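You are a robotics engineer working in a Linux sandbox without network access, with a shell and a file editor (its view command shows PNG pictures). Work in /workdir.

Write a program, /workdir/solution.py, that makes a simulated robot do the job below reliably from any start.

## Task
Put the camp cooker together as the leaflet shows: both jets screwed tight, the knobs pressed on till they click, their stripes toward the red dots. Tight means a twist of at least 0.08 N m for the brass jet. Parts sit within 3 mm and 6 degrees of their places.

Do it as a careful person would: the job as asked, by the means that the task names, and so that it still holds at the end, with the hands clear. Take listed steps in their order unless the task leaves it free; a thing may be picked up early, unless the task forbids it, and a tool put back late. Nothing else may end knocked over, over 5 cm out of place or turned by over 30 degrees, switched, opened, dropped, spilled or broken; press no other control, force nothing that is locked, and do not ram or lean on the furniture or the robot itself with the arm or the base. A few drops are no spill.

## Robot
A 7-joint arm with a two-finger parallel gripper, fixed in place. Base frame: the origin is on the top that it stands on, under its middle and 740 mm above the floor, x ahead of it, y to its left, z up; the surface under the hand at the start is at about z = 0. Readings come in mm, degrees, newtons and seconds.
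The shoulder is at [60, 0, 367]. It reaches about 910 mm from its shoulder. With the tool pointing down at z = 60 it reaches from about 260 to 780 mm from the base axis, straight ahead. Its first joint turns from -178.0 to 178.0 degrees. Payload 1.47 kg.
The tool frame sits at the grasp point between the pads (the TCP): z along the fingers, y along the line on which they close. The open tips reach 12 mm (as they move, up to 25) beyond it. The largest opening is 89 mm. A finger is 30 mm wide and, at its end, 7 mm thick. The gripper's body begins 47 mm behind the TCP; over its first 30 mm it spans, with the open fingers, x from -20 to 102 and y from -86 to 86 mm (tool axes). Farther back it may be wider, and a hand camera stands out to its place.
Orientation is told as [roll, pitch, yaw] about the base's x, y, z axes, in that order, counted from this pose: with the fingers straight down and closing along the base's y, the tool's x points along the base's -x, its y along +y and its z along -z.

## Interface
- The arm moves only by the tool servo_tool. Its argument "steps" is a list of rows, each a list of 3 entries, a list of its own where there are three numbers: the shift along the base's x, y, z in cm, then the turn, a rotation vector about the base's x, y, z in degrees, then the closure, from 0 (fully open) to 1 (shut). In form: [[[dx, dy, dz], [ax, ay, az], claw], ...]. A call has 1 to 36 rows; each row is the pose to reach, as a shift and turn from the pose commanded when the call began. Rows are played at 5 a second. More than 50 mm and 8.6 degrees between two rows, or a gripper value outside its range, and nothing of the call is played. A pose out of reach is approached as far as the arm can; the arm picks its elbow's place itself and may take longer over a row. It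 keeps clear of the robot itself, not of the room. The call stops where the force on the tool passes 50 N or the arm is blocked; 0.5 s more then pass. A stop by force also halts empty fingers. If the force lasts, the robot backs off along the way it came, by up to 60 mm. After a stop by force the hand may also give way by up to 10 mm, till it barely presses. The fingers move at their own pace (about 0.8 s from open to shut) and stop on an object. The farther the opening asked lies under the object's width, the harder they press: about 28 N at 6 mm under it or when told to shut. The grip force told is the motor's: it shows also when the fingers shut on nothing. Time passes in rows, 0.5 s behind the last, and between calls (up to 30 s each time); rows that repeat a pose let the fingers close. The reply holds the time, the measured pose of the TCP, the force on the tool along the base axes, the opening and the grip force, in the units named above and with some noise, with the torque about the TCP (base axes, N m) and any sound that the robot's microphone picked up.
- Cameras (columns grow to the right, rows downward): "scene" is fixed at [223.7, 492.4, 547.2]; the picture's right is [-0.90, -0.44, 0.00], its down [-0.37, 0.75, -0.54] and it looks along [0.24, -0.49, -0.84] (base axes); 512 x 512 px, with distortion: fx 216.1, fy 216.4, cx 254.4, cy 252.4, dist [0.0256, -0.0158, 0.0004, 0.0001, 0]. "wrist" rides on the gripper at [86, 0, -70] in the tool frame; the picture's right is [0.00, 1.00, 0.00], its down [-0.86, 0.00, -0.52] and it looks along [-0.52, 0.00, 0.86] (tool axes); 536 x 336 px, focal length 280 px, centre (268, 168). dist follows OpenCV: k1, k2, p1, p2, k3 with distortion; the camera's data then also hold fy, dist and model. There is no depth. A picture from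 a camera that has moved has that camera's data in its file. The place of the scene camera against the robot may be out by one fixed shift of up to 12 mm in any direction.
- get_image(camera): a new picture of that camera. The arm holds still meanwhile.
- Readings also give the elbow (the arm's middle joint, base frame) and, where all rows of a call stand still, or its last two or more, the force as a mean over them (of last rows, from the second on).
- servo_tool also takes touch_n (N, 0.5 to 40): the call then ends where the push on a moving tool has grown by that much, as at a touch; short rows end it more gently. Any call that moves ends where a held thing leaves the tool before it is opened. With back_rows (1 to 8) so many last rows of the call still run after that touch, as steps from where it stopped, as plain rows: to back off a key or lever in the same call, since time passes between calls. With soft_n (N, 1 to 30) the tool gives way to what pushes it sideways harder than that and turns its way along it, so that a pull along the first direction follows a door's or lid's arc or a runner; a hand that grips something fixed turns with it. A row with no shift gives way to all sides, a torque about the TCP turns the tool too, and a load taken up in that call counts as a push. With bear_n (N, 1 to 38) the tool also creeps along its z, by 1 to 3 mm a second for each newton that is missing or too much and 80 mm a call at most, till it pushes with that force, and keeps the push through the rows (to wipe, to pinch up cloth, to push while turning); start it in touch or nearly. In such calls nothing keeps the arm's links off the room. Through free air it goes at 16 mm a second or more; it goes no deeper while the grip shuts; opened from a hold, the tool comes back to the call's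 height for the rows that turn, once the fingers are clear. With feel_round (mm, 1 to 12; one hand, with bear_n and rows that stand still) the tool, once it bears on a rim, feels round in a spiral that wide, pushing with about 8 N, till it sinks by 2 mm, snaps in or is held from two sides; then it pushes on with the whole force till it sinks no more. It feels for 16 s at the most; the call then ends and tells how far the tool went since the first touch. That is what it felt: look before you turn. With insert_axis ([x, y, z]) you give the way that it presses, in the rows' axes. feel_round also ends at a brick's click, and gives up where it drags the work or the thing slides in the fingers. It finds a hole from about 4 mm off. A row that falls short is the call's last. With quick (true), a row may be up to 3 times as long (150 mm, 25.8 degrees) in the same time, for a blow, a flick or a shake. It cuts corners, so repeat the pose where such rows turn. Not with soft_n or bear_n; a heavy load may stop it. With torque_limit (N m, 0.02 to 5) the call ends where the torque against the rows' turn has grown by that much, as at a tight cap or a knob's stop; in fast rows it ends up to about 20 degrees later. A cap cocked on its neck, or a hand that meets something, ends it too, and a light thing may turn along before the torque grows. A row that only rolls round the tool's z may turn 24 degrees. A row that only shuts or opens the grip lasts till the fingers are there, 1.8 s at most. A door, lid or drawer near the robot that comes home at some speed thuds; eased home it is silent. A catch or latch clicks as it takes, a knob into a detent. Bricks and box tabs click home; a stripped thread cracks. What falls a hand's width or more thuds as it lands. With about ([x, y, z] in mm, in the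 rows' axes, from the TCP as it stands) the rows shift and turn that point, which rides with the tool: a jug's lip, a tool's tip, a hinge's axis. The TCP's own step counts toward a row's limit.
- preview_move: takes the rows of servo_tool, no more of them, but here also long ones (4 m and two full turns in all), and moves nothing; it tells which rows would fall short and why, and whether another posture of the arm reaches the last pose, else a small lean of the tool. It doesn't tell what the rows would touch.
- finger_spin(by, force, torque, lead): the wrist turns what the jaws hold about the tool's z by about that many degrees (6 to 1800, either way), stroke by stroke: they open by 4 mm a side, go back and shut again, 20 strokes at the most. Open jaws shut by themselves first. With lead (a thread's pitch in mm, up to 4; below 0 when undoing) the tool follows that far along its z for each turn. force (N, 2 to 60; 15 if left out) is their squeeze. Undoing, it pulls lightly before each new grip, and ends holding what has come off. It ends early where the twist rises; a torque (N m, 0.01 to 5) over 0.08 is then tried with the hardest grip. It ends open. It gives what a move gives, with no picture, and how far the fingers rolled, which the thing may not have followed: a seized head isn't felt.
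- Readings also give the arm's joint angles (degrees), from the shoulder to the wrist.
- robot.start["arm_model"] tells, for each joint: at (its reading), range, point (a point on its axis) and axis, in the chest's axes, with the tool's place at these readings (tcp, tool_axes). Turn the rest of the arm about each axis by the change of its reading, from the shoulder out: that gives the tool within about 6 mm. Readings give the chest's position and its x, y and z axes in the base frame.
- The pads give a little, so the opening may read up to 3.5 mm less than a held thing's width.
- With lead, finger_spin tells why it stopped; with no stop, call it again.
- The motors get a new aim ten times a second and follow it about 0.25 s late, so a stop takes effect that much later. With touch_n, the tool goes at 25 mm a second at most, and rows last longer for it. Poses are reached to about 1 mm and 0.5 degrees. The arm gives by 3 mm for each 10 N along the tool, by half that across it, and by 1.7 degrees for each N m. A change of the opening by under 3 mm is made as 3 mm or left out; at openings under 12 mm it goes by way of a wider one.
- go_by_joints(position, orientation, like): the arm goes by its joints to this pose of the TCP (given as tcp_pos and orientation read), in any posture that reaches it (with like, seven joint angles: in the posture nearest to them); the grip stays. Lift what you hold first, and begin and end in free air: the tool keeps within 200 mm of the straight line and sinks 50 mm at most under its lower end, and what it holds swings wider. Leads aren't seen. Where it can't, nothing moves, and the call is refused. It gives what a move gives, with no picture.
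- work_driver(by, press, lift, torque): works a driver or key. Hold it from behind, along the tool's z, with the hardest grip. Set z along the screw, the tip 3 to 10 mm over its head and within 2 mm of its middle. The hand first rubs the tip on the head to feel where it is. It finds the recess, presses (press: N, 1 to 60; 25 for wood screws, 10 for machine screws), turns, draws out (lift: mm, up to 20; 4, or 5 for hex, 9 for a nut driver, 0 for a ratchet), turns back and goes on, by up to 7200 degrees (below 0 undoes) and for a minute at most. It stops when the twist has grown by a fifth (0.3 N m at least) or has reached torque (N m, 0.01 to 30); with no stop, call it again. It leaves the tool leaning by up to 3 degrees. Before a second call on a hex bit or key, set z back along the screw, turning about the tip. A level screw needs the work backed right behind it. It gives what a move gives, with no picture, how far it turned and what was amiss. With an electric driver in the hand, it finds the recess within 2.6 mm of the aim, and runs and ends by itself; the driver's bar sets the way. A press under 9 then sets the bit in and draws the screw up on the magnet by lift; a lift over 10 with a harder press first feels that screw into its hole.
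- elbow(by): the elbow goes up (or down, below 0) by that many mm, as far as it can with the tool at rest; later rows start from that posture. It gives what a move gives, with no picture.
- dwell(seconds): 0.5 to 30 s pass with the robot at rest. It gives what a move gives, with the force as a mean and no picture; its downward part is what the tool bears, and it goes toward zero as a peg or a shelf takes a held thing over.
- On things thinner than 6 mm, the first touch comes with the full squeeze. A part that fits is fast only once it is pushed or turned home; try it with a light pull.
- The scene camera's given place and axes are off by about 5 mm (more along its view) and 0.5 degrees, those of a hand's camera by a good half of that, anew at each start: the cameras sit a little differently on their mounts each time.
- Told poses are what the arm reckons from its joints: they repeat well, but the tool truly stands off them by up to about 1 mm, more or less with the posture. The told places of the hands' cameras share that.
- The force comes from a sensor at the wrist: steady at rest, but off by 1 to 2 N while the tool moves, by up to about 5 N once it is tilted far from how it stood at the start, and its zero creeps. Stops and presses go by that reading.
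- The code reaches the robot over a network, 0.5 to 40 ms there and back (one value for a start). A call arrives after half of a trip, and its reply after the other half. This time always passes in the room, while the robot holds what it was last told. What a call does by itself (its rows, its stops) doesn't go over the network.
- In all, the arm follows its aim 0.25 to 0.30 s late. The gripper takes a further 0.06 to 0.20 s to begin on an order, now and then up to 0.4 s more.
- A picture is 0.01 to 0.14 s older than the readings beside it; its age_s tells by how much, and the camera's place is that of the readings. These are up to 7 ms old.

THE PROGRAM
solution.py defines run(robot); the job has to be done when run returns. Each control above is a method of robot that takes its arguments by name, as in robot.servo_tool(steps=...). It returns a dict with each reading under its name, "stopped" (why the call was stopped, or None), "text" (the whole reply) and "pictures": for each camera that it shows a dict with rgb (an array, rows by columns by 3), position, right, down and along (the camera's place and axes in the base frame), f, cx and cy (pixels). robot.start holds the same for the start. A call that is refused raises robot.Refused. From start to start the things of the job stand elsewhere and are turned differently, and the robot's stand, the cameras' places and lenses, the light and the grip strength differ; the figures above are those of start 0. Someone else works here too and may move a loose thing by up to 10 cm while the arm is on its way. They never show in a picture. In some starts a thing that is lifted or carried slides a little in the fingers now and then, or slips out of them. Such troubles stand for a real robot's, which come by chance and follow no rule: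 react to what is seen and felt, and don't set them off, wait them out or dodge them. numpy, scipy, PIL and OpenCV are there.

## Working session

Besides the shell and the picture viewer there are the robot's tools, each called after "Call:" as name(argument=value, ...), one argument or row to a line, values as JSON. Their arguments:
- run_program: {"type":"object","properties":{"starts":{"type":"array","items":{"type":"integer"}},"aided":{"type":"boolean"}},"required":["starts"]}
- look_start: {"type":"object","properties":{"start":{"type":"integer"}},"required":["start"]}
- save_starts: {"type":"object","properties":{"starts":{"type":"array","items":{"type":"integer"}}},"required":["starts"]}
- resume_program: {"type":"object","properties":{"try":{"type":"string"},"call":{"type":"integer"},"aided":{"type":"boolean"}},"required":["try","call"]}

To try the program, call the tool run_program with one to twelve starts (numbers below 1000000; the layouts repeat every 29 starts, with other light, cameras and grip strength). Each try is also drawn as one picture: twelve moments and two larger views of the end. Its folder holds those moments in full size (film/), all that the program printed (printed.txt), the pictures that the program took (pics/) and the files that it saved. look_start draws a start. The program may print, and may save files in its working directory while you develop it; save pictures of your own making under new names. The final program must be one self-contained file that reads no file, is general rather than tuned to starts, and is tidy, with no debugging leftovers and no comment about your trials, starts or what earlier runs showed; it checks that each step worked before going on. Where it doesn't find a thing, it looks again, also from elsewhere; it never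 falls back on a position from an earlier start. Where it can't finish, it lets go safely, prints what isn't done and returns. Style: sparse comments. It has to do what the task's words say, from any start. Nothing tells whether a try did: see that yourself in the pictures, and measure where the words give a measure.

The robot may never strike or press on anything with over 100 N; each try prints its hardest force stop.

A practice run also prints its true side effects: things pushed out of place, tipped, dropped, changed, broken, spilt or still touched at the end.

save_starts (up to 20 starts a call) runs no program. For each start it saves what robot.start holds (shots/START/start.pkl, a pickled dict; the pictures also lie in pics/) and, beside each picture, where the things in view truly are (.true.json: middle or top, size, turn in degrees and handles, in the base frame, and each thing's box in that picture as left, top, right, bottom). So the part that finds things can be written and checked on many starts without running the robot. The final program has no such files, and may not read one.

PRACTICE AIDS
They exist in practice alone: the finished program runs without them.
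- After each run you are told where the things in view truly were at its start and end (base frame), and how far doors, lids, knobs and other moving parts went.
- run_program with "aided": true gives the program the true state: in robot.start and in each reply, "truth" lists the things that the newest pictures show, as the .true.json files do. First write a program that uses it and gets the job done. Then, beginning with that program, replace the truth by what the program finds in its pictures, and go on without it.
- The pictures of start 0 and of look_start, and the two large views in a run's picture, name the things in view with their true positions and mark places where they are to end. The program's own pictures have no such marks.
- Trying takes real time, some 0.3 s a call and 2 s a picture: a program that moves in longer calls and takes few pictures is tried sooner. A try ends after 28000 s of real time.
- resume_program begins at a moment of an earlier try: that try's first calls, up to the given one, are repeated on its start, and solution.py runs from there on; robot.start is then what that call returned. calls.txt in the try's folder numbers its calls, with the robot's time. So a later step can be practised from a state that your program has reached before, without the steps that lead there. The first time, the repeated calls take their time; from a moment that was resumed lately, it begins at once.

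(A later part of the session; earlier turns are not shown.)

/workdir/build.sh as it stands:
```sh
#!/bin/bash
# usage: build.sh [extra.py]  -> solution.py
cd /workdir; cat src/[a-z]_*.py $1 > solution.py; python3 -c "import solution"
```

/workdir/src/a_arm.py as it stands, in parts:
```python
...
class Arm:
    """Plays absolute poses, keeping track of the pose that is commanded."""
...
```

```bash
cd /workdir && cat dbg.py verdict.py; cat src/e_parts.py | sed -n 1,119p
```

```text
# ======== development log (not part of the final file)
np.set_printoptions(precision=1, suppress=True, linewidth=200)
import pickle as _pk, traceback as _tb, time as _time
_J = {}
_L = []
def _log(*a): _L.append(' '.join(map(str, ('[%d #%d %.0fs]' % (_J.get('n', 0), _J.get('pic', 0), _J.get('t', 0)), *a))))
def _wrap(cls, name, after=None, before=None):
    f = getattr(cls, name) if isinstance(cls, type) else cls[name]
    def g(*a, **k):
        if before: before(*a, **k)
        r = f(*a, **k)
        if after: after(r, *a, **k)
        return r
    setattr(cls, name, g) if isinstance(cls, type) else cls.__setitem__(name, g)
class _R:
    Refused = None
    def __init__(s, r): s.r = r; s.start = r.start; s.Refused = r.Refused
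    def __getattr__(s, name):
        def call(**k):
            _J['n'] = _J.get('n', 0) + 1
            o = getattr(s.r, name)(**k); _J['t'] = o.get('t', _J.get('t', 0))
            if name == 'get_image': _J['pic'] = _J.get('pic', 0) + 1
            if 'truth' in o: _J['truth'] = o['truth']
            if 'joint angles' in o: _J['last'] = o
            st = o.get('stopped')
            so = [l for l in o['text'].split('\n') if l.startswith('stops so far')]
            if so and so != _J.get('so'): _J['so'] = so; _log('STOP FORCE', so[0][13:], name, (st or '')[:70], o['tcp_pos'], o['joint angles'], o['wrist_force'])
            if name == 'finger_spin': _log('spin', o['tcp_pos'], st and st[:60], o.get('fingers rolled'), o.get('strokes'), o['wrist_torque'], o['width'])
            elif (st and 'changed by as much' not in st and 'sank' not in st) or 'out of reach' in o['text']: _log('STOP', name, st, o['tcp_pos'], o['wrist_force'], o['joint angles'], o['text'][-150:].replace('\n', '|') if not st else '')
            if 'heard' in o: _log('heard', o['heard'], o['wrist_force'])
            return o
        return call
def _fit_log(r, shape, frame, views, spread, *a, **k):
    if _J.get('fit'):
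        d = frame.inverse() * r[0]; ax = views[0].tool.R
        _log('   ', _J['fit'], (r[0].p - frame.p) @ ax, Rotation.from_matrix(r[0].R @ frame.R.T).as_rotvec(degrees=True) @ ax, '%.2f' % r[1])
_wrap(globals(), 'fit', _fit_log)
def _tag(name):
    f = getattr(Job, name)
    def g(*a, **k):
        old = _J.get('fit'); _J['fit'] = name
        try: return f(*a, **k)
        finally: _J['fit'] = old
    setattr(Job, name, g)
for _n in ('grip', 'check_load', 'check_case', 'lean_on_wall'): _tag(_n)
def _mute(name):
    f = globals()[name]
    def g(*a, **k):
        old = _J.get('fit'); _J['fit'] = None
        try: return f(*a, **k)
        finally: _J['fit'] = old
    globals()[name] = g
_mute('find_stray'); _mute('find_parts'); _mute('find_case')
def _plan_log(p, job, kind, seat):
    if p.hold is None: return _log('NO PLAN TROUBLE', kind.name, p.part.frame.p)
    a, b = grasp_pose(p.hold, p.part.frame, p.take, p.lean), grasp_pose(p.hold, p.seat, p.leave, p.lean)
    _log(kind.name.upper(), p.part.frame.p[:2], 'cost %.0f lean %d' % (p.cost, p.lean), 'detour' * (p.seat is not seat), *['r%d b%d t%d' % (*polar(q.p), twist(q)) for q in (a, b)])
_wrap(Job, 'choose', _plan_log)
def _touch_log(r, arm, goal, *a, **k):
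    if r: _log('    touch', arm.tool.p - goal.p, arm.force, 'w', arm.width)
_wrap(Arm, 'touch', _touch_log)
_wrap(Job, 'thread', lambda r, job, pose: _log('    felt', (job.arm.tool.p - pose.p) @ turn('z', pose.heading)))
_wrap(Job, 'take', lambda r, job, plan: _log('    width', job.arm.width))
_wrap(Job, 'survey', lambda r, job: _log('SURVEY', len(job.loose), 'of', len(job.todo), job.case.p, '%.1f' % job.case.yaw, job.mount, job.leaflet and job.leaflet.p))
_wrap(Job, '__init__', lambda r, job, robot: _J.update(job=job))
def _trouble(s, *a): Exception.__init__(s, *a); _log('TROUBLE', *a)
Trouble.__init__ = _trouble
_KINDS = {k.name: k for k in (JET, DISH, *RINGS, *CAPS, SUPPORT, KNOB, SHIELD)}
_SNAP = {}
def _f(f): return f and (f.p.tolist(), f.R.tolist())
def _F(f): return f and Frame(np.array(f[0]), np.array(f[1]))
def _snap(job, *a):
    _SNAP[_J.get('n', 0)] = dict(front=job.front.yaw, mount=job.mount.tolist(), case=_f(job.case), leaflet=_f(job.leaflet), loose=[(p.kind.name, _f(p.frame)) for p in job.loose],
        table=[p.tolist() for p in job.table], rack=[_f(f) for f in job.rack], done=len(job.done), claw=job.arm.claw)
_wrap(Job, 'advance', before=lambda job: job.case and job.astray is None and _snap(job))
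_tag('looks_seated')
_wrap(globals(), 'face_tint', lambda r, place, view: _log('FACE %.2f' % r, view.sees(place.place([[(x, 0, z) for x in range(-60, 61, 5)] for z in (44, 118)])).sum(1), place.local(view.camera.p)))
_wrap(Job, 'find_again', lambda r, job, part, view: _log('    again', part.frame.local(r.p), '%.1f' % (r.yaw - part.frame.yaw)))
_wrap(globals(), 'bead_offset', lambda r, place, view: _log('      bead', r, [(place.local(c), t) for c, t in _near(SHIELD, place.p)]))
def _near(kind, p):
    T = sorted([t for t in _J.get('truth', []) if t['name'] == kind.name], key=lambda t: np.linalg.norm(np.array(t['centre']) - p))
    return [(np.array(t['centre']), t['tilt']) for t in T[:1]]
_wrap(Job, 'seek', lambda r, job, kind, *a: _log('SEEK', kind.name, '%.2f' % r[0], *([r[1].place(BODIES[kind].middle), 'tilt %.0f' % r[1].tilt, _near(kind, r[1].p)] if r[1] else [])))
_wrap(globals(), 'plan_regrip', lambda r, *a: _log('REGRIP cost %.0f' % r.cost, *([r.pose.p, 'tw %.0f' % twist(r.pose), r.pose.lean, '->', r.lean, '%.0f' % r.twist] if r.pose else [])))
_wrap(globals(), 'plan_rest', lambda r, *a: _log('  rest', r and (r.p, round(twist(r)))))
_wrap(Job, 'drag', before=lambda *a: _log('DRAG'))
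_wrap(Job, 'take_by_edges', before=lambda job, f, pose, side: _log('EDGES', side, '%.0f' % twist(pose)))
_wrap(Job, 'lean_on_wall', lambda r, job: _log('LEANS'))
_wrap(Job, 'take_leaning', before=lambda job, f, s: _log('LEANS take', job.case.local(f.p)))
def _restore(d):
    survey = Job.survey
    def first(job):
        Job.survey = survey; job.lost = False; job.front = facing(d.get('front', 0))
        job.mount, job.case, job.leaflet = np.r_[d['mount'], 0, 0, 0][:9], _F(d['case']), _F(d['leaflet'])
        job.loose = [Part(_KINDS[n], _F(f)) for n, f in d['loose']]; job.table = [np.array(p) for p in d['table']] + list(job.leaflet.place([(-200, 60, 0), (200, 60, 0)])); job.rack = [_F(f) for f in d['rack']]
        job.done, job.todo, job.arm.claw = list(STEPS[:d['done']]), list(STEPS[d['done']:]), d['claw']
    Job.survey = first
_run = run
def run(robot):
    t0 = _time.process_time()
    try: _run(_R(robot))
    except Exception: print(_tb.format_exc()[-600:])
    __import__('json').dump(_SNAP, open('snap.json', 'w'))
    open('log.txt', 'w').write('\n'.join(_L))
    print('\n'.join([l[:110] for l in _L if any(w in l for w in ('TROUBLE', 'FORCE', 'SURVEY', 'detour', 'SEEK', 'REGRIP', 'DRAG', 'EDGES', 'LEANS'))][:_J.get('lines', 18)]))
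    print('END', _J['t'], 'todo', [k.name for k, _ in _J['job'].todo])
    _log('END cpu %.0f' % (_time.process_time() - t0))
_wrap(Arm, 'set_elbow', lambda r, arm, aside: aside > 5 and _log('      elbow %.0f b %.0f' % (aside, polar(arm.tool.p)[1]), _J['j0'], '->', arm.joints), before=lambda arm, aside: _J.update(j0=arm.joints[:3]))
_MID = {JET: 76, DISH: 62, RINGS[0]: 74, RINGS[1]: 74, CAPS[0]: 93, CAPS[1]: 93, SUPPORT: 86, KNOB: 70, SHIELD: 97.7}
_run2 = _run
def _run(robot):
    _run2(robot)
    job = _J['job']
    if "truth" not in robot.start or job.case is None: return
    n, T = len(_L), []
    for k in (0, 1):
        job.arm.hop(eased(Pose(job.case.p + 330 * UP - 60 * unit(polar(job.case.p)[1]) + 90 * (2 * k - 1) * job.case.R[:, 0], polar(job.case.p)[1], -10)))
        job.look(); T += _J['truth']
    out = []
    def near(kind, p): return min([t for t in T if t['name'] == kind.name], key=lambda t: np.linalg.norm(t['centre'] - p), default=None)
    pairs = [(np.array([*s.p[:2], _MID[k]]), near(k, job.case.place([*s.p[:2], _MID[k]]))) for k, s in STEPS[2:12]]
    pairs = [(a, np.array(t['centre'], float)) for a, t in pairs if t and np.linalg.norm(t['centre'] - job.case.place(a)) < 9]
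    if len(pairs) > 3:
        x = least_squares(lambda x: np.concatenate([(upright(x[0], x[1], 0, x[2]).place(a) - b)[:2] for a, b in pairs]), [*job.case.p[:2], job.case.yaw], loss='soft_l1').x
        job.case = upright(x[0], x[1], 0, x[2])
    for i, (kind, seat) in enumerate(STEPS):
        p = job.case.place([*seat.p[:2], _MID[kind]])
        c = sorted([t for t in T if t['name'] == kind.name], key=lambda t: np.linalg.norm(t['centre'] - p))
        if not c or kind is JET and np.linalg.norm(c[0]['centre'] - p) > 50:
            out += ['%d unseen' % i] * (kind not in (JET, *RINGS)); continue
        e = (c[0]['centre'] - p) @ job.case.R; yaw = wrap(c[0]["yaw"] - job.case.yaw - seat.yaw * (kind is not KNOB), kind.symmetry or 1)
        if np.linalg.norm(e[:2]) > 2.6 or abs(e[2]) > 1.4 or c[0]['tilt'] > 4 or abs(yaw) > 3.5:
            out.append('%d %s %s tilt %d yaw %.0f' % (i, kind.name, e, c[0]['tilt'], yaw))
    print('tilts', [t['tilt'] for t in {tuple(t['centre']): t for t in T if t['name'] == SHIELD.name}.values()])
    print('VERDICT', '; '.join(out) or 'all right')


def jet_shape(eye):
    return outline(eye, [(7.8, 0.3), (7.8, 10.7), (6.4, 11.9)], 32, 0)


def dish_shape(eye):
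    return np.vstack([circle(45.15, 14, 48), circle(42.6, 14, 48), circle(15.7, 2, 32)])


def ring_shape(radius):
    return lambda eye: np.vstack([circle(radius, 34, 48), circle(16.2, 34, 28)])


def cap_shape(radius):
    return lambda eye: outline(eye, [(radius, 7), (radius, 13)], 48, 1)


def knob_shape(eye):
    """The stripe points along x."""
    base = outline(eye, [(14.7, 0.3), (14.7, 10.4)], 32, 1)
    fin = rectangle(0, 0, 14.3, 3.7, 25, [10, 4], 1)
    sight = base[:, :3] - eye
    behind_fin = [np.all(np.abs(eye[:2] + sight[:, :2] * ((z - eye[2]) / sight[:, 2:])) < [15, 4.5], axis=1) for z in range(11, 26, 2)]
    sight = fin[:, :3] - eye
    clear = np.linalg.norm(eye[:2] + sight[:, :2] * ((10.4 - eye[2]) / sight[:, 2:]), axis=1) > 15.5
    far = (sight * fin[:, 3:6]).sum(1) > 0
    return np.vstack([base[~np.any(behind_fin, axis=0)], fin[clear & far], rectangle(7.5, 0, 6.05, 2.05, 25, [7, 2], -1)])


def support_shape(eye):
    rows = []
    for (x, y), (x2, y2) in zip(CORNERS, CORNERS[1:] + CORNERS[:1]):
        rows += [bar(eye, (x / 10, y / 10, 61.5), (x, y, 61.5), 2.35, 10, 7), rod(eye, (x, y, 28), (x2, y2, 28), 1.8, 7)]
        if np.hypot(x - eye[0], y - eye[1]) > 0.25 * eye[2]:
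            rows.append(rod(eye, (x, y, -3), (x, y, 50), 2.75, 7))
    return np.vstack(rows)


def bead_ends(eye):
    return np.vstack([stroke((end, y - 0.7, z), (end, y + 0.7, z), (np.sign(end), 0, 0), 6, 0)
                      for end in (-70, 70) for z in [82 + (-2.4 if (eye[0] - end) * end > 0 else 2.4)] for y in (-1.8, 1.8)])


def shield_shape(eye):
    """The bead along the top and, from the side, the upright edges."""
    rows = [rod(eye, (-70, 0, 82), (70, 0, 82), 3, 24, 0), bead_ends(eye)]
    if abs(eye[1]) > 15:
        rows += [stroke((end, 0, 25), (end, 0, 78), (np.sign(end), 0, 0), 14, 0) for end in (-70, 70)]
    return np.vstack(rows)


def spokes(inside, outside, count=12):
    return [(inside * unit(a), outside * unit(a)) for a in np.arange(count) * 360 / count]


def flanks(a, b, width, count):
    side = np.cross(np.subtract(b, a), UP)
    side *= width / np.linalg.norm(side)
    return [(p, p + s * side) for p in np.linspace(a, b, count) for s in (-1, 1)]


# A sketch finds a thing from above: at a height, a tint is stronger at the first point of each pair.
Sketch = namedtuple('Sketch', 'tint contrast height pairs yaws')
# A hold: the fingertips' place on the part (lowest corner's height), the tool's heading there, the part's
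# width there, and how far the fingers shift along the part when the tool leans.
Hold = namedtuple('Hold', 'x y tips heading width shift')
LEANS = sorted(range(-30, 31, 3), key=abs)


class Kind:
    """symmetry is the least turn that leaves the part the same; entry is how far it goes down into its seat;
    sag is how far it can slide down in the fingers and still be held."""

    def __init__(self, name, shape, half, height, symmetry, entry, holds, sketch):
        self.name, self.shape, self.half, self.height = name, shape, half, height
        self.symmetry, self.entry, self.holds, self.sketch = symmetry, entry, holds, sketch
        self.spare_holds, self.slack, self.sag, self.leans = [], 18.0, 0.0, LEANS
        if len(half) == 1:
            self.blocks, rim = [(0, 0, 0, 0, 0, half[0], height)], circle(half[0], 0, 16)
        else:
            self.blocks, rim = [(0, 0, 0, *half, 0, height)], rectangle(0, 0, *half, 0, [12, 8], 0)
        self.points = np.vstack([rim[:, :3], rim[::2, :3] / 2, rim[:, :3] + height * UP])


def ring(name, radius):
    return Kind(name, ring_shape(radius + 0.05), (radius,), 34, 0, 12.5, [Hold(0, 0, 19, 0, 2 * radius, 0)],
                Sketch('pale', 0.1, 34, spokes(radius - 3, radius + 4) + spokes(19, 12, 8), [0]))


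def cap(name, radius):
    return Kind(name, cap_shape(radius - 0.1), (radius,), 15, 0, 7, [Hold(0, 0, 3.5, 0, 2 * radius, 6)],
                Sketch('dark', 0.5, 11, spokes(radius - 3, radius + 4), [0]))


JET = Kind('brass jet', jet_shape, (8,), 13, 0, 8, [Hold(0, 0, 2.5, 0, 16, 8)], Sketch('yellow', 0.4, 7, spokes(3, 14, 8), [0]))
JET.leans = [0]
DISH = Kind('drip dish', dish_shape, (45,), 14, 0, 14, [Hold(0, y, 4.5, 0, 5, 0) for y in (42.5, -42.5)],
            Sketch('pale', 0.1, 4, spokes(21, 10) + spokes(36, 54), [0]))
RINGS = ring('large burner ring', 27), ring('small burner ring', 22)
CAPS = cap('large burner cap', 29), cap('small burner cap', 24)
SUPPORT = Kind('pan support', support_shape, (45, 45), 62, 90, 8, [Hold(0, 0, 48, 0, 37, 0)],
               Sketch('dark', 0.4, 58, [pair for x, y in CORNERS for pair in flanks((x / 3, y / 3, 0), (x * 0.8, y * 0.8, 0), 9, 3)],
                      range(0, 90, 5)))
SUPPORT.blocks = [(0, 0, 45, 58, 0, 3, 62), (0, 0, -45, 58, 0, 3, 62), (0, 0, 0, 41, 41, 3, 31)]
KNOB = Kind('gas knob', knob_shape, (15,), 25, 360, 9, [Hold(0, 0, 11.3, heading, 10, 8) for heading in (0, 180)],
            Sketch('dark', 0.5, 9, spokes(10, 22), [0]))
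KNOB.spare_holds = [Hold(0, 0, 2.5, heading, 29.4, 8) for heading in range(0, 360, 30)]
SHIELD = Kind('wind shield', shield_shape, (70, 3), 85, 180, 18, [Hold(0, 0, 34, 0, 2, 0)],
              Sketch('green', 0.1, 88, flanks((-64, 0, 0), (64, 0, 0), 8, 8) + spokes(66, 78, 2) * 2, range(0, 180, 3)))
SHIELD.spare_holds, SHIELD.slack, SHIELD.sag, SHIELD.leans = [Hold(0, 0, 60, 0, 6, 0)], 13.0, 38.0, LEANS[:11]
SOCKETS = Sketch('dark', 0.3, 62, [np.add(pair, [x + dx, dy, 0]) for x in SIDES for dx, dy in CORNERS for pair in spokes(1, 14, 4)],
                 range(0, 180, 2))
# The two dark drawings at the leaflet's foot: points in them, and the ways from there to bare paper.
DRAWINGS = {(-143, 17): [(-18, 0), (0, -13)], (-120, 36): [(-45, 0), (0, 27)], (-82, 30): [(55, 0), (0, 28)], (-60, 22): [(18, 0), (8, -18)],
            (-136, 32): [(-55, 0)], (-92, 11): [(75, 0)], (-102, 42): [(70, 0)], (48, 22): [(-16, 0)], (149, 22): [(16, 0)],
            (73, 25): [(-58, 0), (0, 24)], (124, 25): [(60, 0), (0, 24)], (98, 34): [(-90, 0)], (98, 16): [(90, 0)]}
LEAFLET = Sketch('dark', 0.6, 42, [((x, y, 0), (x + dx, y + dy, 0)) for (x, y), ways in DRAWINGS.items() for dx, dy in ways],
                 np.arange(-130, -49, 1.5))
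```

```bash
cd /workdir && cat src/g_stray.py src/d_case.py
```

```text
# ---------------------------------------------------------------- setting a fallen part right

# A regrip: the pose that takes a part, its width there, and the lean and twist at which to leave it.
Regrip = namedtuple('Regrip', 'cost pose width lean twist')
# The cooker's right wall, and the place along it for leaning a shield.
WALL, WALL_Y = 172.0, -40.0


def awkwardness(pose, opening, blocks):
    """Infinite where the arm can't take the pose or the hand has no room."""
    if strain(pose) > 20 or abs(twist(pose)) > 150:
        return np.inf
    wrist = wrist_point(pose) + grid(50, 50, [-55])
    room = min(gap(blocks, tool_at(pose).place(hand_points(opening))), gap(blocks, wrist), wrist[0, 2] - 15)
    return strain(pose) + (twist(pose) / 90) ** 2 + max(0, 10 - room) ** 2 / 5 if room > 0.5 else np.inf


def lowest(pose, points):
    return tool_at(pose).place(points)[:, 2].min()


def plan_regrip(part, blocks):
    """Takes the part across its waist, so that a change of lean stands it up; failing that, by its ends, to move it clear."""
    (kind, frame), best = part, Regrip(np.inf, None, 0, 0, 0)
    body, hold, axis = BODIES[kind], (kind.spare_holds + kind.holds)[0], frame.R[:, 2]
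    frame = raised(frame, -body.lowest(frame) * (body.lowest(frame) < 2.5))
    corners, floor = frame.place(body.corners), body.lowest(frame) + 1.2
    steepest, most_lift, falls_back = (-72, 5, 80) if kind in CAPS else (-50, 4, 100)
    for heading in frame.yaw + np.arange(0, 360, 90 if kind is SUPPORT else 5):
        across, ahead = axes(heading, 0)[:, 1], unit(heading)
        askew, tilt = np.degrees(np.arcsin(min(abs(axis @ across), 1))), np.degrees(np.arctan2(axis @ ahead, axis[2]))
        by_ends = abs(axis @ ahead) < 0.1 and askew > 45 and body.size < 60
        if askew > 15 and not by_ends:
            continue
        waist = frame.place(body.middle if by_ends or kind is JET else (hold.tips + 6.5) * UP) + hold.y * across
        width = np.ptp(corners @ across) if by_ends else hold.width
        tips = [(x, 0, finger_reach(width)) for x in (-15, 15)]
        turned = wrap(heading - np.degrees(np.arctan2(axis[1], axis[0]))) if 20 < frame.tilt < 160 else 180 * (tilt < 0)
        for lean in range(-30, 36, 5):
            leave = lean if by_ends else np.clip(lean - tilt, steepest, 35)
            left = abs(tilt - lean + leave)
            for x in range(-10, 11, 5):
                pose = Pose(waist - axes(heading, lean) @ [x, 0, finger_reach(width) - 6.5], heading, lean)
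                lift = max(floor - lowest(pose, tips), 0)
                pose = raised(pose, lift)
                held, leaving = tool_at(pose).local(corners), pose._replace(lean=leave)
                fall = max(lowest(leaving, held) - lowest(leaving, tips), 0)
                cost = (40 if by_ends else (askew / 4) ** 2 + left / 4 + 8 * (left > 30)) + lift ** 2 + fall / 2 + (x / 8) ** 2
                cost += (lean / 30) ** 2 + (leave / 40) ** 2 + 6 * (leave > 25) + 60 * (left > falls_back)
                if lift < most_lift and cost < best.cost:
                    cost += awkwardness(pose, width + 14, blocks)
                    if cost < best.cost:
                        best = Regrip(cost, pose, width, leave, np.clip(turned, -110, 110) * (left > 20 or by_ends))
    return best


def plan_rest(start, lean, turned, points, blocks, table):
    """A pose, at the lean and about the twist, in which the points of hand and load meet the table on a free spot."""
    best = np.inf, None
    for cost, spot in free_spots(table, blocks):
        for change in (0, 20, -20, 40, -40) if lean >= -30 else (0, 30, -30, 45, -45, 60, -60):
            pose = Pose(spot, polar(spot)[1] + turned * (lean >= -30) + change, lean)
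            pose = raised(pose, -lowest(pose, points))
            total = cost / 2 + np.linalg.norm(spot - start) / 40 + abs(change) / 10
            room = gap(blocks, tool_at(pose).place(points)) if total < best[0] else 0
            if room > 12:
                best = min(best, (total + (40 - room) / 3 + awkwardness(pose, 60, blocks), pose), key=lambda b: b[0])
    return best[1]


def plan_edge_grip(frame, blocks):
    """The pose that spans a flat shield from edge to edge, as (cost, pose, side); side is 1 where the bead is on its left."""
    options = []
    for side in (1, -1):
        heading = np.degrees(np.arctan2(frame.R[1, 2], frame.R[0, 2])) - 90 * side
        for along in (0, 20, -20, 40, -40):
            p = frame.place([along, 0, 42.5])
            pose = Pose(np.array([*p[:2], (p[2] - 2) * (p[2] > 6) + finger_reach(89)]), heading, 0.0)
            options.append((awkwardness(raised(pose, 2), 97, blocks) + abs(along) / 5 + 25 * (side < 0), pose, side))
    return min(options, key=lambda option: option[0])


def wall_pose(case):
    """The pose that leans a shield, held by its edges, against the cooker's right wall."""
    pose = Pose(case.place([WALL + 38, WALL_Y, 9.5]), case.yaw + 90, 0.0, 56.0)
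    return pose._replace(p=tool_at(pose).place([0, -42.5, -12.5]))


def plan_drag(part, blocks):
    """The pose that presses on a part, and the level shift that brings the part into the open."""
    kind, frame = part
    shadow, corners = frame.place(kind.points) * [1, 1, 0], frame.place(BODIES[kind].corners)
    way = max((60 * unit(a) for a in range(0, 360, 15)),
              key=lambda way: gap(blocks, shadow + way) + 2 * gap(blocks, shadow + way / 3) - abs(polar(shadow.mean(0) + way)[0] - 400) / 15)
    if kind is SHIELD and frame.tilt > 35:
        spots = frame.place([(x, 0, z) for x in (0, -35, 35) for z in (20, 42, 65)])
    else:
        spots = [np.array([*frame.place((84 if kind is SHIELD else kind.height / 2) * UP)[:2], corners[:, 2].max()])]
    poses = [Pose(spot - finger_reach(0) * axes(heading, lean)[:, 2], heading, lean) for spot in spots
             for heading in frame.yaw + np.arange(0, 360, 90 if kind is SHIELD else 30) for lean in (0, 12, -12, 24, -24)]
    cost, pose = min(((awkwardness(raised(pose, 5), 0, blocks) + awkwardness(shifted(pose, 5 * UP + way), 0, blocks)
                       + pose.p[2] / 3 + abs(pose.lean) / 2, pose) for pose in poses), key=lambda option: option[0])
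    if cost == np.inf:
        raise Trouble(f'there is no room to reach the {kind.name}')
    return pose, way


DECK, BURNER_Y, SPINDLE_Y, DOT_Y = 55.3, 9.1, -85.0, -62.0
SIDES = (-80.0, 80.0)
SLOTS = ((-159.9, 5.1, 90.0), (-75.9, 91.0, 0.0), (75.9, 91.0, 0.0), (159.9, 5.1, 90.0))
SLOT_TOP, RACK_FLOOR = 73.1, 6.0
CORNERS = ((41, 41), (-41, 41), (-41, -41), (41, -41))


def case_edges():
    rows = [stroke((-160, -104.4, DECK), (160, -104.4, DECK), (0, -1, 0), 24, -1)]
    for x in SIDES:
        rows += [circle(2.9, DECK, 12, 1, (x, DOT_Y)), circle(8, DECK, 16, 1, (x, SPINDLE_Y)),
                 polygon([(x - 30.6, -90.75), (x - 21.2, -90.75), (x - 25.9, -76)], DECK, [3, 4, 4], 1),
                 polygon([(x + 23.3, -89.8), (x + 28.5, -89.8), (x + 25.9, -81.5)], DECK, [2, 3, 3], 1)]
        rows += [circle(5.1, 63.1, 10, 1, (x + dx, BURNER_Y + dy)) for dx, dy in CORNERS]
    for x, y, yaw in SLOTS:
        rows.append(moved(rectangle(0, 0, 71, 2.9, SLOT_TOP, [16, 2], 1), upright(x, y, 0, yaw)))
    return np.vstack(rows)


CASE_EDGES = case_edges()


def case_shape(eye):
    return CASE_EDGES


def marks(view):
    """The spots of a picture that are redder or bluer than their surroundings, as places on the deck."""
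    logs = np.log(view.rgb + 8)
    red, green, blue = (logs - cv2.medianBlur((logs * 35).astype(np.uint8), 21) / 35).transpose(2, 0, 1)
    spots = []
    for tint in (red - np.maximum(green, blue), blue - red):
        _, _, stats, centres = cv2.connectedComponentsWithStats(((tint > 0.25) * view.free).astype(np.uint8))
        places = view.on_plane(centres[1:], DECK)
        area = stats[1:, 4] * (np.linalg.norm(places - view.camera.p, axis=1) / view.f) ** 2
        spots.append(places[(stats[1:, 4] >= 2) & (area > 5) & (area < 200)])
    return spots


def case_guesses(view):
    """Frames that fit a red dot with a blue flame mark at the right distance."""
    (dots, flames), flame = marks(view), np.array([-25.9, -85.8 - DOT_Y, 0])
    for dot in dots[:100]:
        for way in flames - dot:
            if abs(np.linalg.norm(way) - np.linalg.norm(flame)) < 3.5:
                yaw = np.degrees(np.arctan2(way[1], way[0]) - np.arctan2(flame[1], flame[0]))
                yield from (upright(*(dot - turn('z', yaw) @ [x, DOT_Y, 0])[:2], 0, yaw) for x in SIDES)


def find_case(views, guesses=()):
    """The best fit of the cooker in any of the views, and the share of its edges that show."""
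    best = None, 0.0
    for view in views:
        for guess in (*guesses, *case_guesses(view)):
            frame, _ = fit(case_shape, guess, [view], (10, 10, 4, 0.3, 0.3, 5), (10, 8, 6, 4, 3, 2, 1.5))
            merit = (np.abs(match(view, case_shape, frame, 1.5)[1]) < 0.9).sum() / len(CASE_EDGES)
            if merit > best[1]:
                best = frame, merit
    return best
```

```bash
cd /workdir && cat > /tmp/p.py <<'E'

def run(robot):
    np.set_printoptions(precision=1, suppress=True, linewidth=200)
    arm = Arm(robot)
    print(arm.pose, arm.width, arm.force, arm.joints)
    r = robot.get_image(camera='wrist')
    for t in r['truth']:
        if t['name'] in ('wind shield',) or 'cooker' in t['name'] or 'case' in t['name'] or 'support' in t['name'] or 'knob' in t['name']:
            print({k: t[k] for k in t if k in ('name','centre','yaw','tilt','top')})
E
./build.sh /tmp/p.py
```

```text
(no output)
```

Call:
resume_program(
  try="084_start26",
  call=452,
  aided=true,
)

```text
start 26: the program ran to its end; ended at 965 s after 1 calls; force stops 0; side effects: ck shield0 is still touched; picture: runs/088_start26/film.png
truly, at the start (base frame, mm): cooker case middle [305.0, 35.0, 39.0], turned -92.0 degrees; drip dish middle [79.0, 433.0, 7.0], turned 100.0 degrees; large burner ring middle [599.0, -296.0, 17.0], turned -106.0 degrees; large burner cap middle [173.0, -252.0, 8.0], turned -113.0 degrees; pan support middle [116.0, 288.0, 31.0], turned 173.0 degrees; drip dish middle [459.0, -207.0, 7.0], turned -91.0 degrees; small burner ring middle [286.0, -322.0, 17.0], turned 61.0 degrees; small burner cap middle [200.0, -339.0, 8.0], turned -11.0 degrees; pan support middle [442.0, -398.0, 31.0], turned 2.0 degrees;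 wind shield middle [387.0, 388.0, 49.0], turned -107.0 degrees; wind shield middle [427.0, 375.0, 49.0], turned -107.0 degrees; wind shield middle [468.0, 363.0, 49.0], turned -107.0 degrees; wind shield middle [508.0, 350.0, 49.0], turned -107.0 degrees; brass jet middle [260.0, -184.0, 7.0], turned -126.0 degrees; gas knob middle [205.0, -423.0, 13.0], turned -52.0 degrees; brass jet middle [436.0, -304.0, 7.0], turned -56.0 degrees
truly, at the end (base frame, mm): cooker case middle [305.0, 35.0, 39.0], turned -92.0 degrees; drip dish middle [320.0, 122.0, 62.0], turned 27.0 degrees; large burner ring middle [320.0, 122.0, 74.0], turned -69.0 degrees; large burner cap middle [320.0, 121.0, 93.0], turned -6.0 degrees; pan support middle [320.0, 121.0, 86.0], turned 88.0 degrees; drip dish middle [314.0, -39.0, 62.0], turned -74.0 degrees; small burner ring middle [315.0, -38.0, 74.0], turned 99.0 degrees; small burner cap middle [314.0, -38.0, 93.0], turned 49.0 degrees; pan support middle [315.0, -39.0, 86.0], turned 88.0 degrees; wind shield middle [317.0, 201.0, 113.0], turned 178.0 degrees; wind shield middle [428.0, 375.0, 49.0], turned -108.0 degrees; wind shield middle [468.0, 363.0, 49.0], turned -108.0 degrees; wind shield middle [508.0, 350.0, 49.0], turned -108.0 degrees; gas knob middle [225.0, 124.0, 70.0], turned -92.0 degrees; gas knob middle [247.0, -35.0, 66.0], turned 93.0 degrees; shield rack middle [449.0, 369.0, 13.0], turned -108.0 degrees
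Pose(p=array([317.4, 201.2, 129.7]), heading=np.float64(-2.199999999999997), lean=np.float64(-1.2722218725854067e-14), roll=np.float64(0.10000000000000014)) 2.1 [ 0.6 -0.2  0. ] [ 43.3  -1.5  -5.3 158.4  -0.1  23.1  40.3]
{'name': 'cooker case', 'centre': [305.0, 35.0, 39.0], 'yaw': -92.0, 'tilt': 0}
{'name': 'pan support', 'centre': [320.0, 121.0, 86.0], 'yaw': 88.0, 'tilt': 0}
{'name': 'pan support', 'centre': [315.0, -39.0, 86.0], 'yaw': 88.0, 'tilt': 0}
{'name': 'wind shield', 'centre': [317.0, 201.0, 113.0], 'yaw': 178.0, 'tilt': 0}
{'name': 'wind shield', 'centre': [428.0, 375.0, 49.0], 'yaw': -108.0, 'tilt': 0}
{'name': 'wind shield', 'centre': [468.0, 363.0, 49.0], 'yaw': -108.0, 'tilt': 0}
{'name': 'wind shield', 'centre': [508.0, 350.0, 49.0], 'yaw': -108.0, 'tilt': 0}
{'name': 'gas knob', 'centre': [225.0, 124.0, 70.0], 'yaw': -92.0, 'tilt': 0}
```

View /workdir/runs/088_start26/film.png

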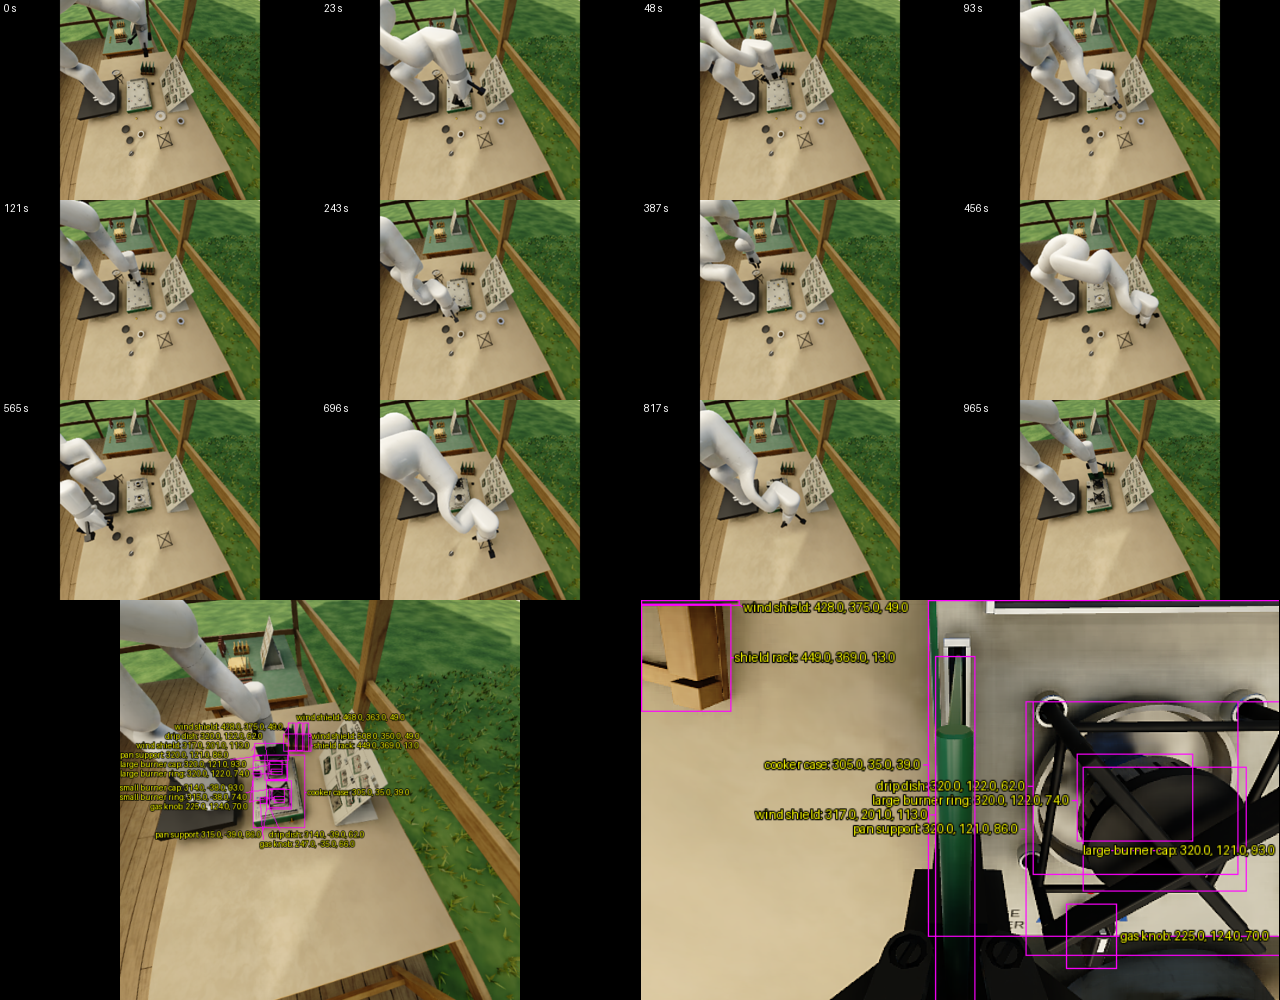

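```bash
cd /workdir && sed -n 355,430p runs/084_start26/calls.txt | tr '\n' ';'; ls runs/084_start26/pics | grep png | tr '\n' ' ' | cut -c1-1800; cat show2.py
```

```text
355 759.7 s servo_tool;356 764.6 s servo_tool;357 764.6 s get_image;358 766.0 s servo_tool;359 768.1 s servo_tool;360 769.5 s servo_tool;361 770.2 s servo_tool;362 770.2 s get_image;363 771.2 s servo_tool;364 775.6 s servo_tool;365 779.2 s servo_tool;366 782.7 s servo_tool;367 783.8 s servo_tool;368 784.8 s servo_tool;369 787.6 s servo_tool;370 787.6 s get_image;371 789.1 s servo_tool;372 791.2 s servo_tool;373 792.3 s servo_tool;374 793.1 s servo_tool;375 793.1 s get_image;376 794.0 s servo_tool;377 795.3 s servo_tool;378 796.6 s servo_tool;379 798.4 s servo_tool;380 801.2 s servo_tool;381 801.2 s get_image;382 804.8 s servo_tool;383 806.6 s servo_tool;384 807.6 s go_by_joints;385 808.3 s servo_tool;386 808.3 s get_image;387 811.1 s servo_tool;388 811.1 s get_image;389 816.8 s servo_tool;390 818.1 s servo_tool;391 818.1 s get_image;392 837.4 s servo_tool;393 838.5 s go_by_joints;394 839.2 s servo_tool;395 842.4 s servo_tool;396 842.4 s get_image;397 843.8 s servo_tool;398 845.9 s servo_tool;399 847.1 s servo_tool;400 847.8 s servo_tool;401 847.8 s get_image;402 848.8 s servo_tool;403 853.6 s servo_tool;404 854.6 s go_by_joints;405 855.3 s servo_tool;406 857.3 s servo_tool;407 857.3 s get_image;408 858.5 s servo_tool;409 876.4 s servo_tool;410 878.6 s servo_tool;411 879.5 s servo_tool;412 897.2 s servo_tool;413 899.2 s servo_tool;414 899.9 s servo_tool;415 900.7 s servo_tool;416 901.4 s servo_tool;417 902.3 s servo_tool;418 903.0 s servo_tool;419 903.7 s servo_tool;420 904.5 s servo_tool;421 905.2 s servo_tool;422 906.0 s servo_tool;423 906.7 s servo_tool;424 907.4 s servo_tool;425 908.2 s servo_tool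;426 909.7 s servo_tool;427 911.3 s servo_tool;428 912.2 s servo_tool;429 913.4 s servo_tool;430 916.4 s servo_tool;000_scene.png 000_wrist.png 006_wrist.png 009_wrist.png 013_wrist.png 016_wrist.png 020_wrist.png 023_wrist.png 027_wrist.png 030_wrist.png 034_wrist.png 037_wrist.png 046_wrist.png 052_wrist.png 057_wrist.png 065_wrist.png 069_wrist.png 075_wrist.png 083_wrist.png 1002_wrist.png 1006_wrist.png 1014_wrist.png 1021_wrist.png 1026_wrist.png 1030_wrist.png 1035_wrist.png 1039_wrist.png 1044_wrist.png 1048_wrist.png 1055_wrist.png 1063_wrist.png 1068_wrist.png 106_wrist.png 1072_wrist.png 1079_wrist.png 1081_wrist.png 1086_wrist.png 1090_wrist.png 1097_wrist.png 111_wrist.png 114_wrist.png 142_wrist.png 147_wrist.png 153_wrist.png 160_wrist.png 165_wrist.png 170_wrist.png 174_wrist.png 180_wrist.png 182_wrist.png 187_wrist.png 192_wrist.png 198_wrist.png 205_wrist.png 210_wrist.png 214_wrist.png 221_wrist.png 226_wrist.png 240_wrist.png 246_wrist.png 250_wrist.png 255_wrist.png 257_wrist.png 262_wrist.png 266_wrist.png 273_wrist.png 278_wrist.png 284_wrist.png 291_wrist.png 297_wrist.png 306_wrist.png 311_wrist.png 315_wrist.png 321_wrist.png 330_wrist.png 335_wrist.png 339_wrist.png 345_wrist.png 354_wrist.png 359_wrist.png 363_wrist.png 369_wrist.png 372_wrist.png 378_wrist.png 384_wrist.png 392_wrist.png 397_wrist.png 406_wrist.png 411_wrist.png 417_wrist.png 422_wrist.png 424_wrist.png 428_wrist.png 433_wrist.png 438_wrist.png 444_wrist.png 475_wrist.png 483_wrist.png 486_wrist.png 562_wrist.png 569_wrist.png 573_wrist.png 576_wrist.png 578_wrist.png 586_wrist.png 588_wrist.png 591_wrist.png 614_wrist.png 621_wrist.png 625_wrist.png 628_wrist.png 643_wrist.png 648_wrist.png 652_wrist.png 655_wrist.png 657_wrist.png 662_wrist.png 666_wrist.png 669_wrist.png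 684_wrist.png 689_wrist.png 693_wrist.png 696_wrist.png 698_wrist.png 703_wrist.png 707_wrist.png 711_wrist.png 741
import dev,cv2,sys,numpy as np
cols,k,r=int(sys.argv[1]),float(sys.argv[2]),sys.argv[3]; ims=[]
for c in sys.argv[4].split(','):
    im=cv2.imread(f'runs/{r}/pics/{int(c):03d}_wrist.png'); im=(255*(im/255)**.8).astype(np.uint8); im=cv2.resize(im,None,fx=k,fy=k,interpolation=cv2.INTER_AREA if k<1 else cv2.INTER_CUBIC); cv2.putText(im,c,(4,14),0,.5,(0,0,255),1); ims.append(im)
dev.sheet(ims,cols)
```

```bash
cd /workdir && python3 show2.py 3 0.9 084_start26 406,411,417,422,424,428,433,438,444
```

```text
(no output)
```

View /workdir/v/a.png

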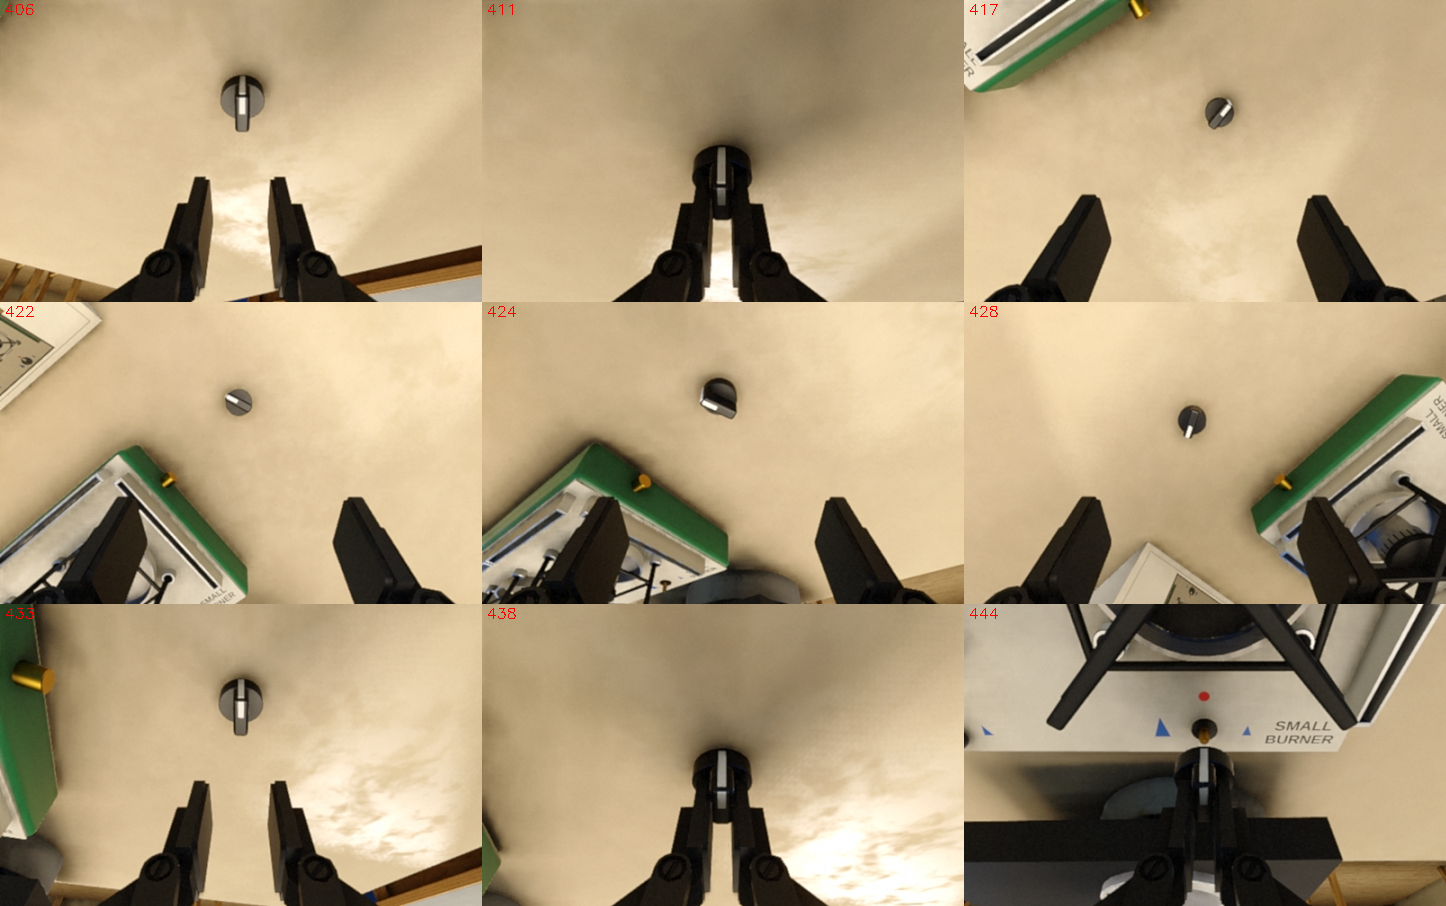

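```bash
cd /workdir && ls runs/084_start26/pics | grep png | sed 's/_wrist.png//' | sort -n | tail -75 | tr '\n' ' '; python3 show2.py 3 0.9 084_start26 741,1002,1006,1014,1021,1026,1030,1035,1039
```

```text
662 666 669 684 689 693 696 698 703 707 711 741 747 751 758 782 787 792 799 811 816 820 825 830 835 839 846 853 858 862 869 872 877 881 888 895 900 904 911 914 919 923 930 937 942 946 953 955 961 965 972 979 984 988 993 997 1002 1006 1014 1021 1026 1030 1035 1039 1044 1048 1055 1063 1068 1072 1079 1081 1086 1090 1097 
```

View /workdir/v/a.png

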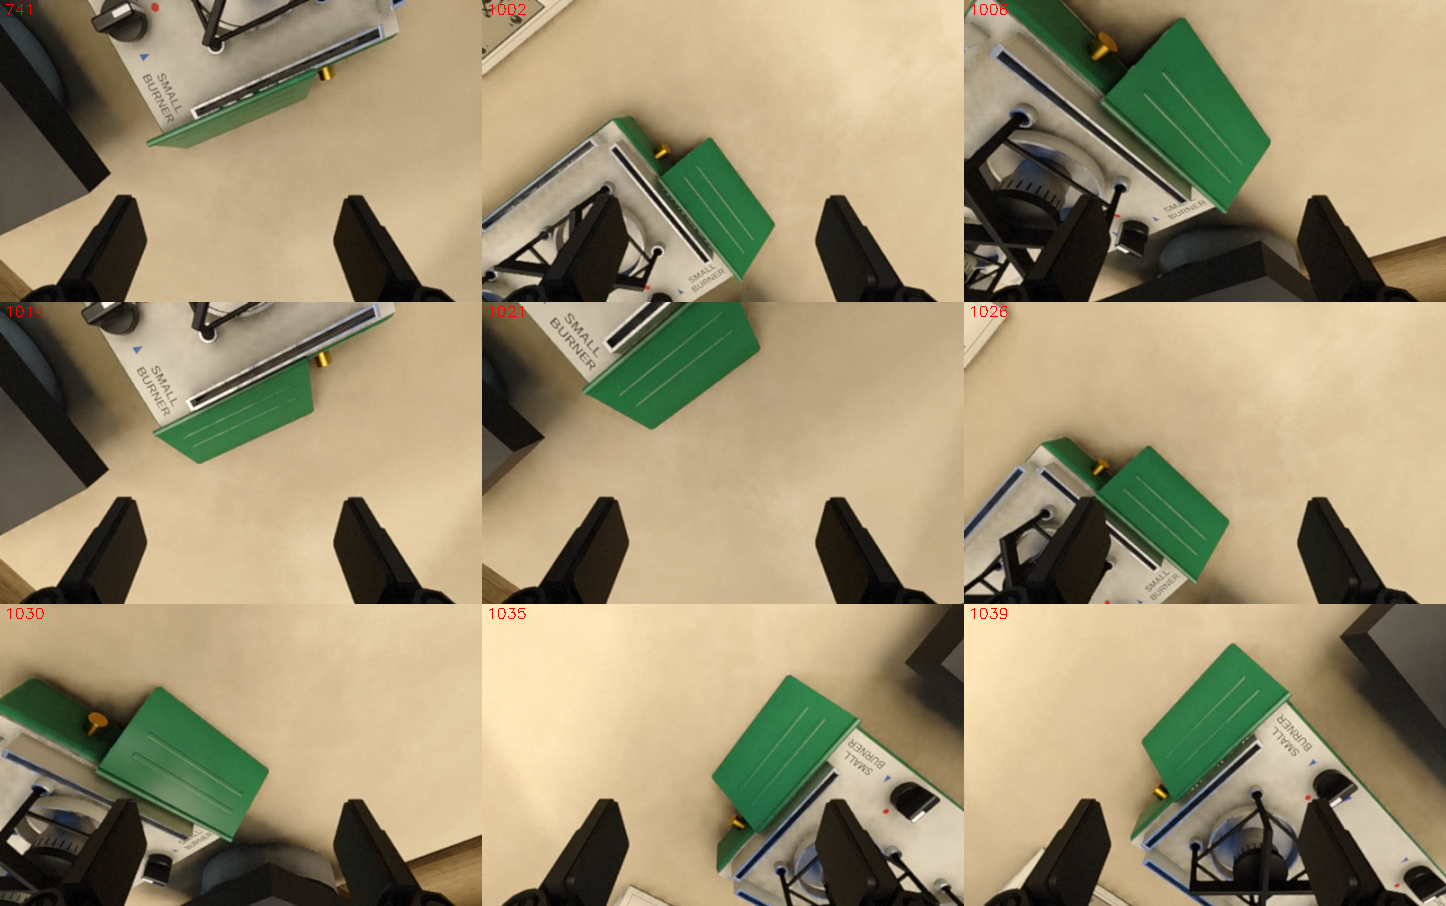

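```bash
cd /workdir && python3 show2.py 3 0.9 084_start26 741,747,751,758,782,787,792,799,811; grep -n get_image runs/084_start26/calls.txt | sed -n '118,140p' | tr '\n' ';'
```

```text
777:777 1562.8 s get_image;781:781 1576.1 s get_image;786:786 1583.3 s get_image;790:790 1588.0 s get_image;797:797 1597.1 s get_image;804:804 1624.2 s get_image;809:809 1631.8 s get_image;813:813 1636.6 s get_image;820:820 1647.2 s get_image;822:822 1661.1 s get_image;827:827 1668.3 s get_image;831:831 1673.0 s get_image;838:838 1682.0 s get_image;845:845 1711.7 s get_image;850:850 1719.0 s get_image;854:854 1723.8 s get_image;861:861 1734.3 s get_image;863:863 1749.3 s get_image;868:868 1756.6 s get_image;872:872 1761.3 s get_image;879:879 1770.3 s get_image;886:886 1801.4 s get_image;891:891 1808.7 s get_image;
```

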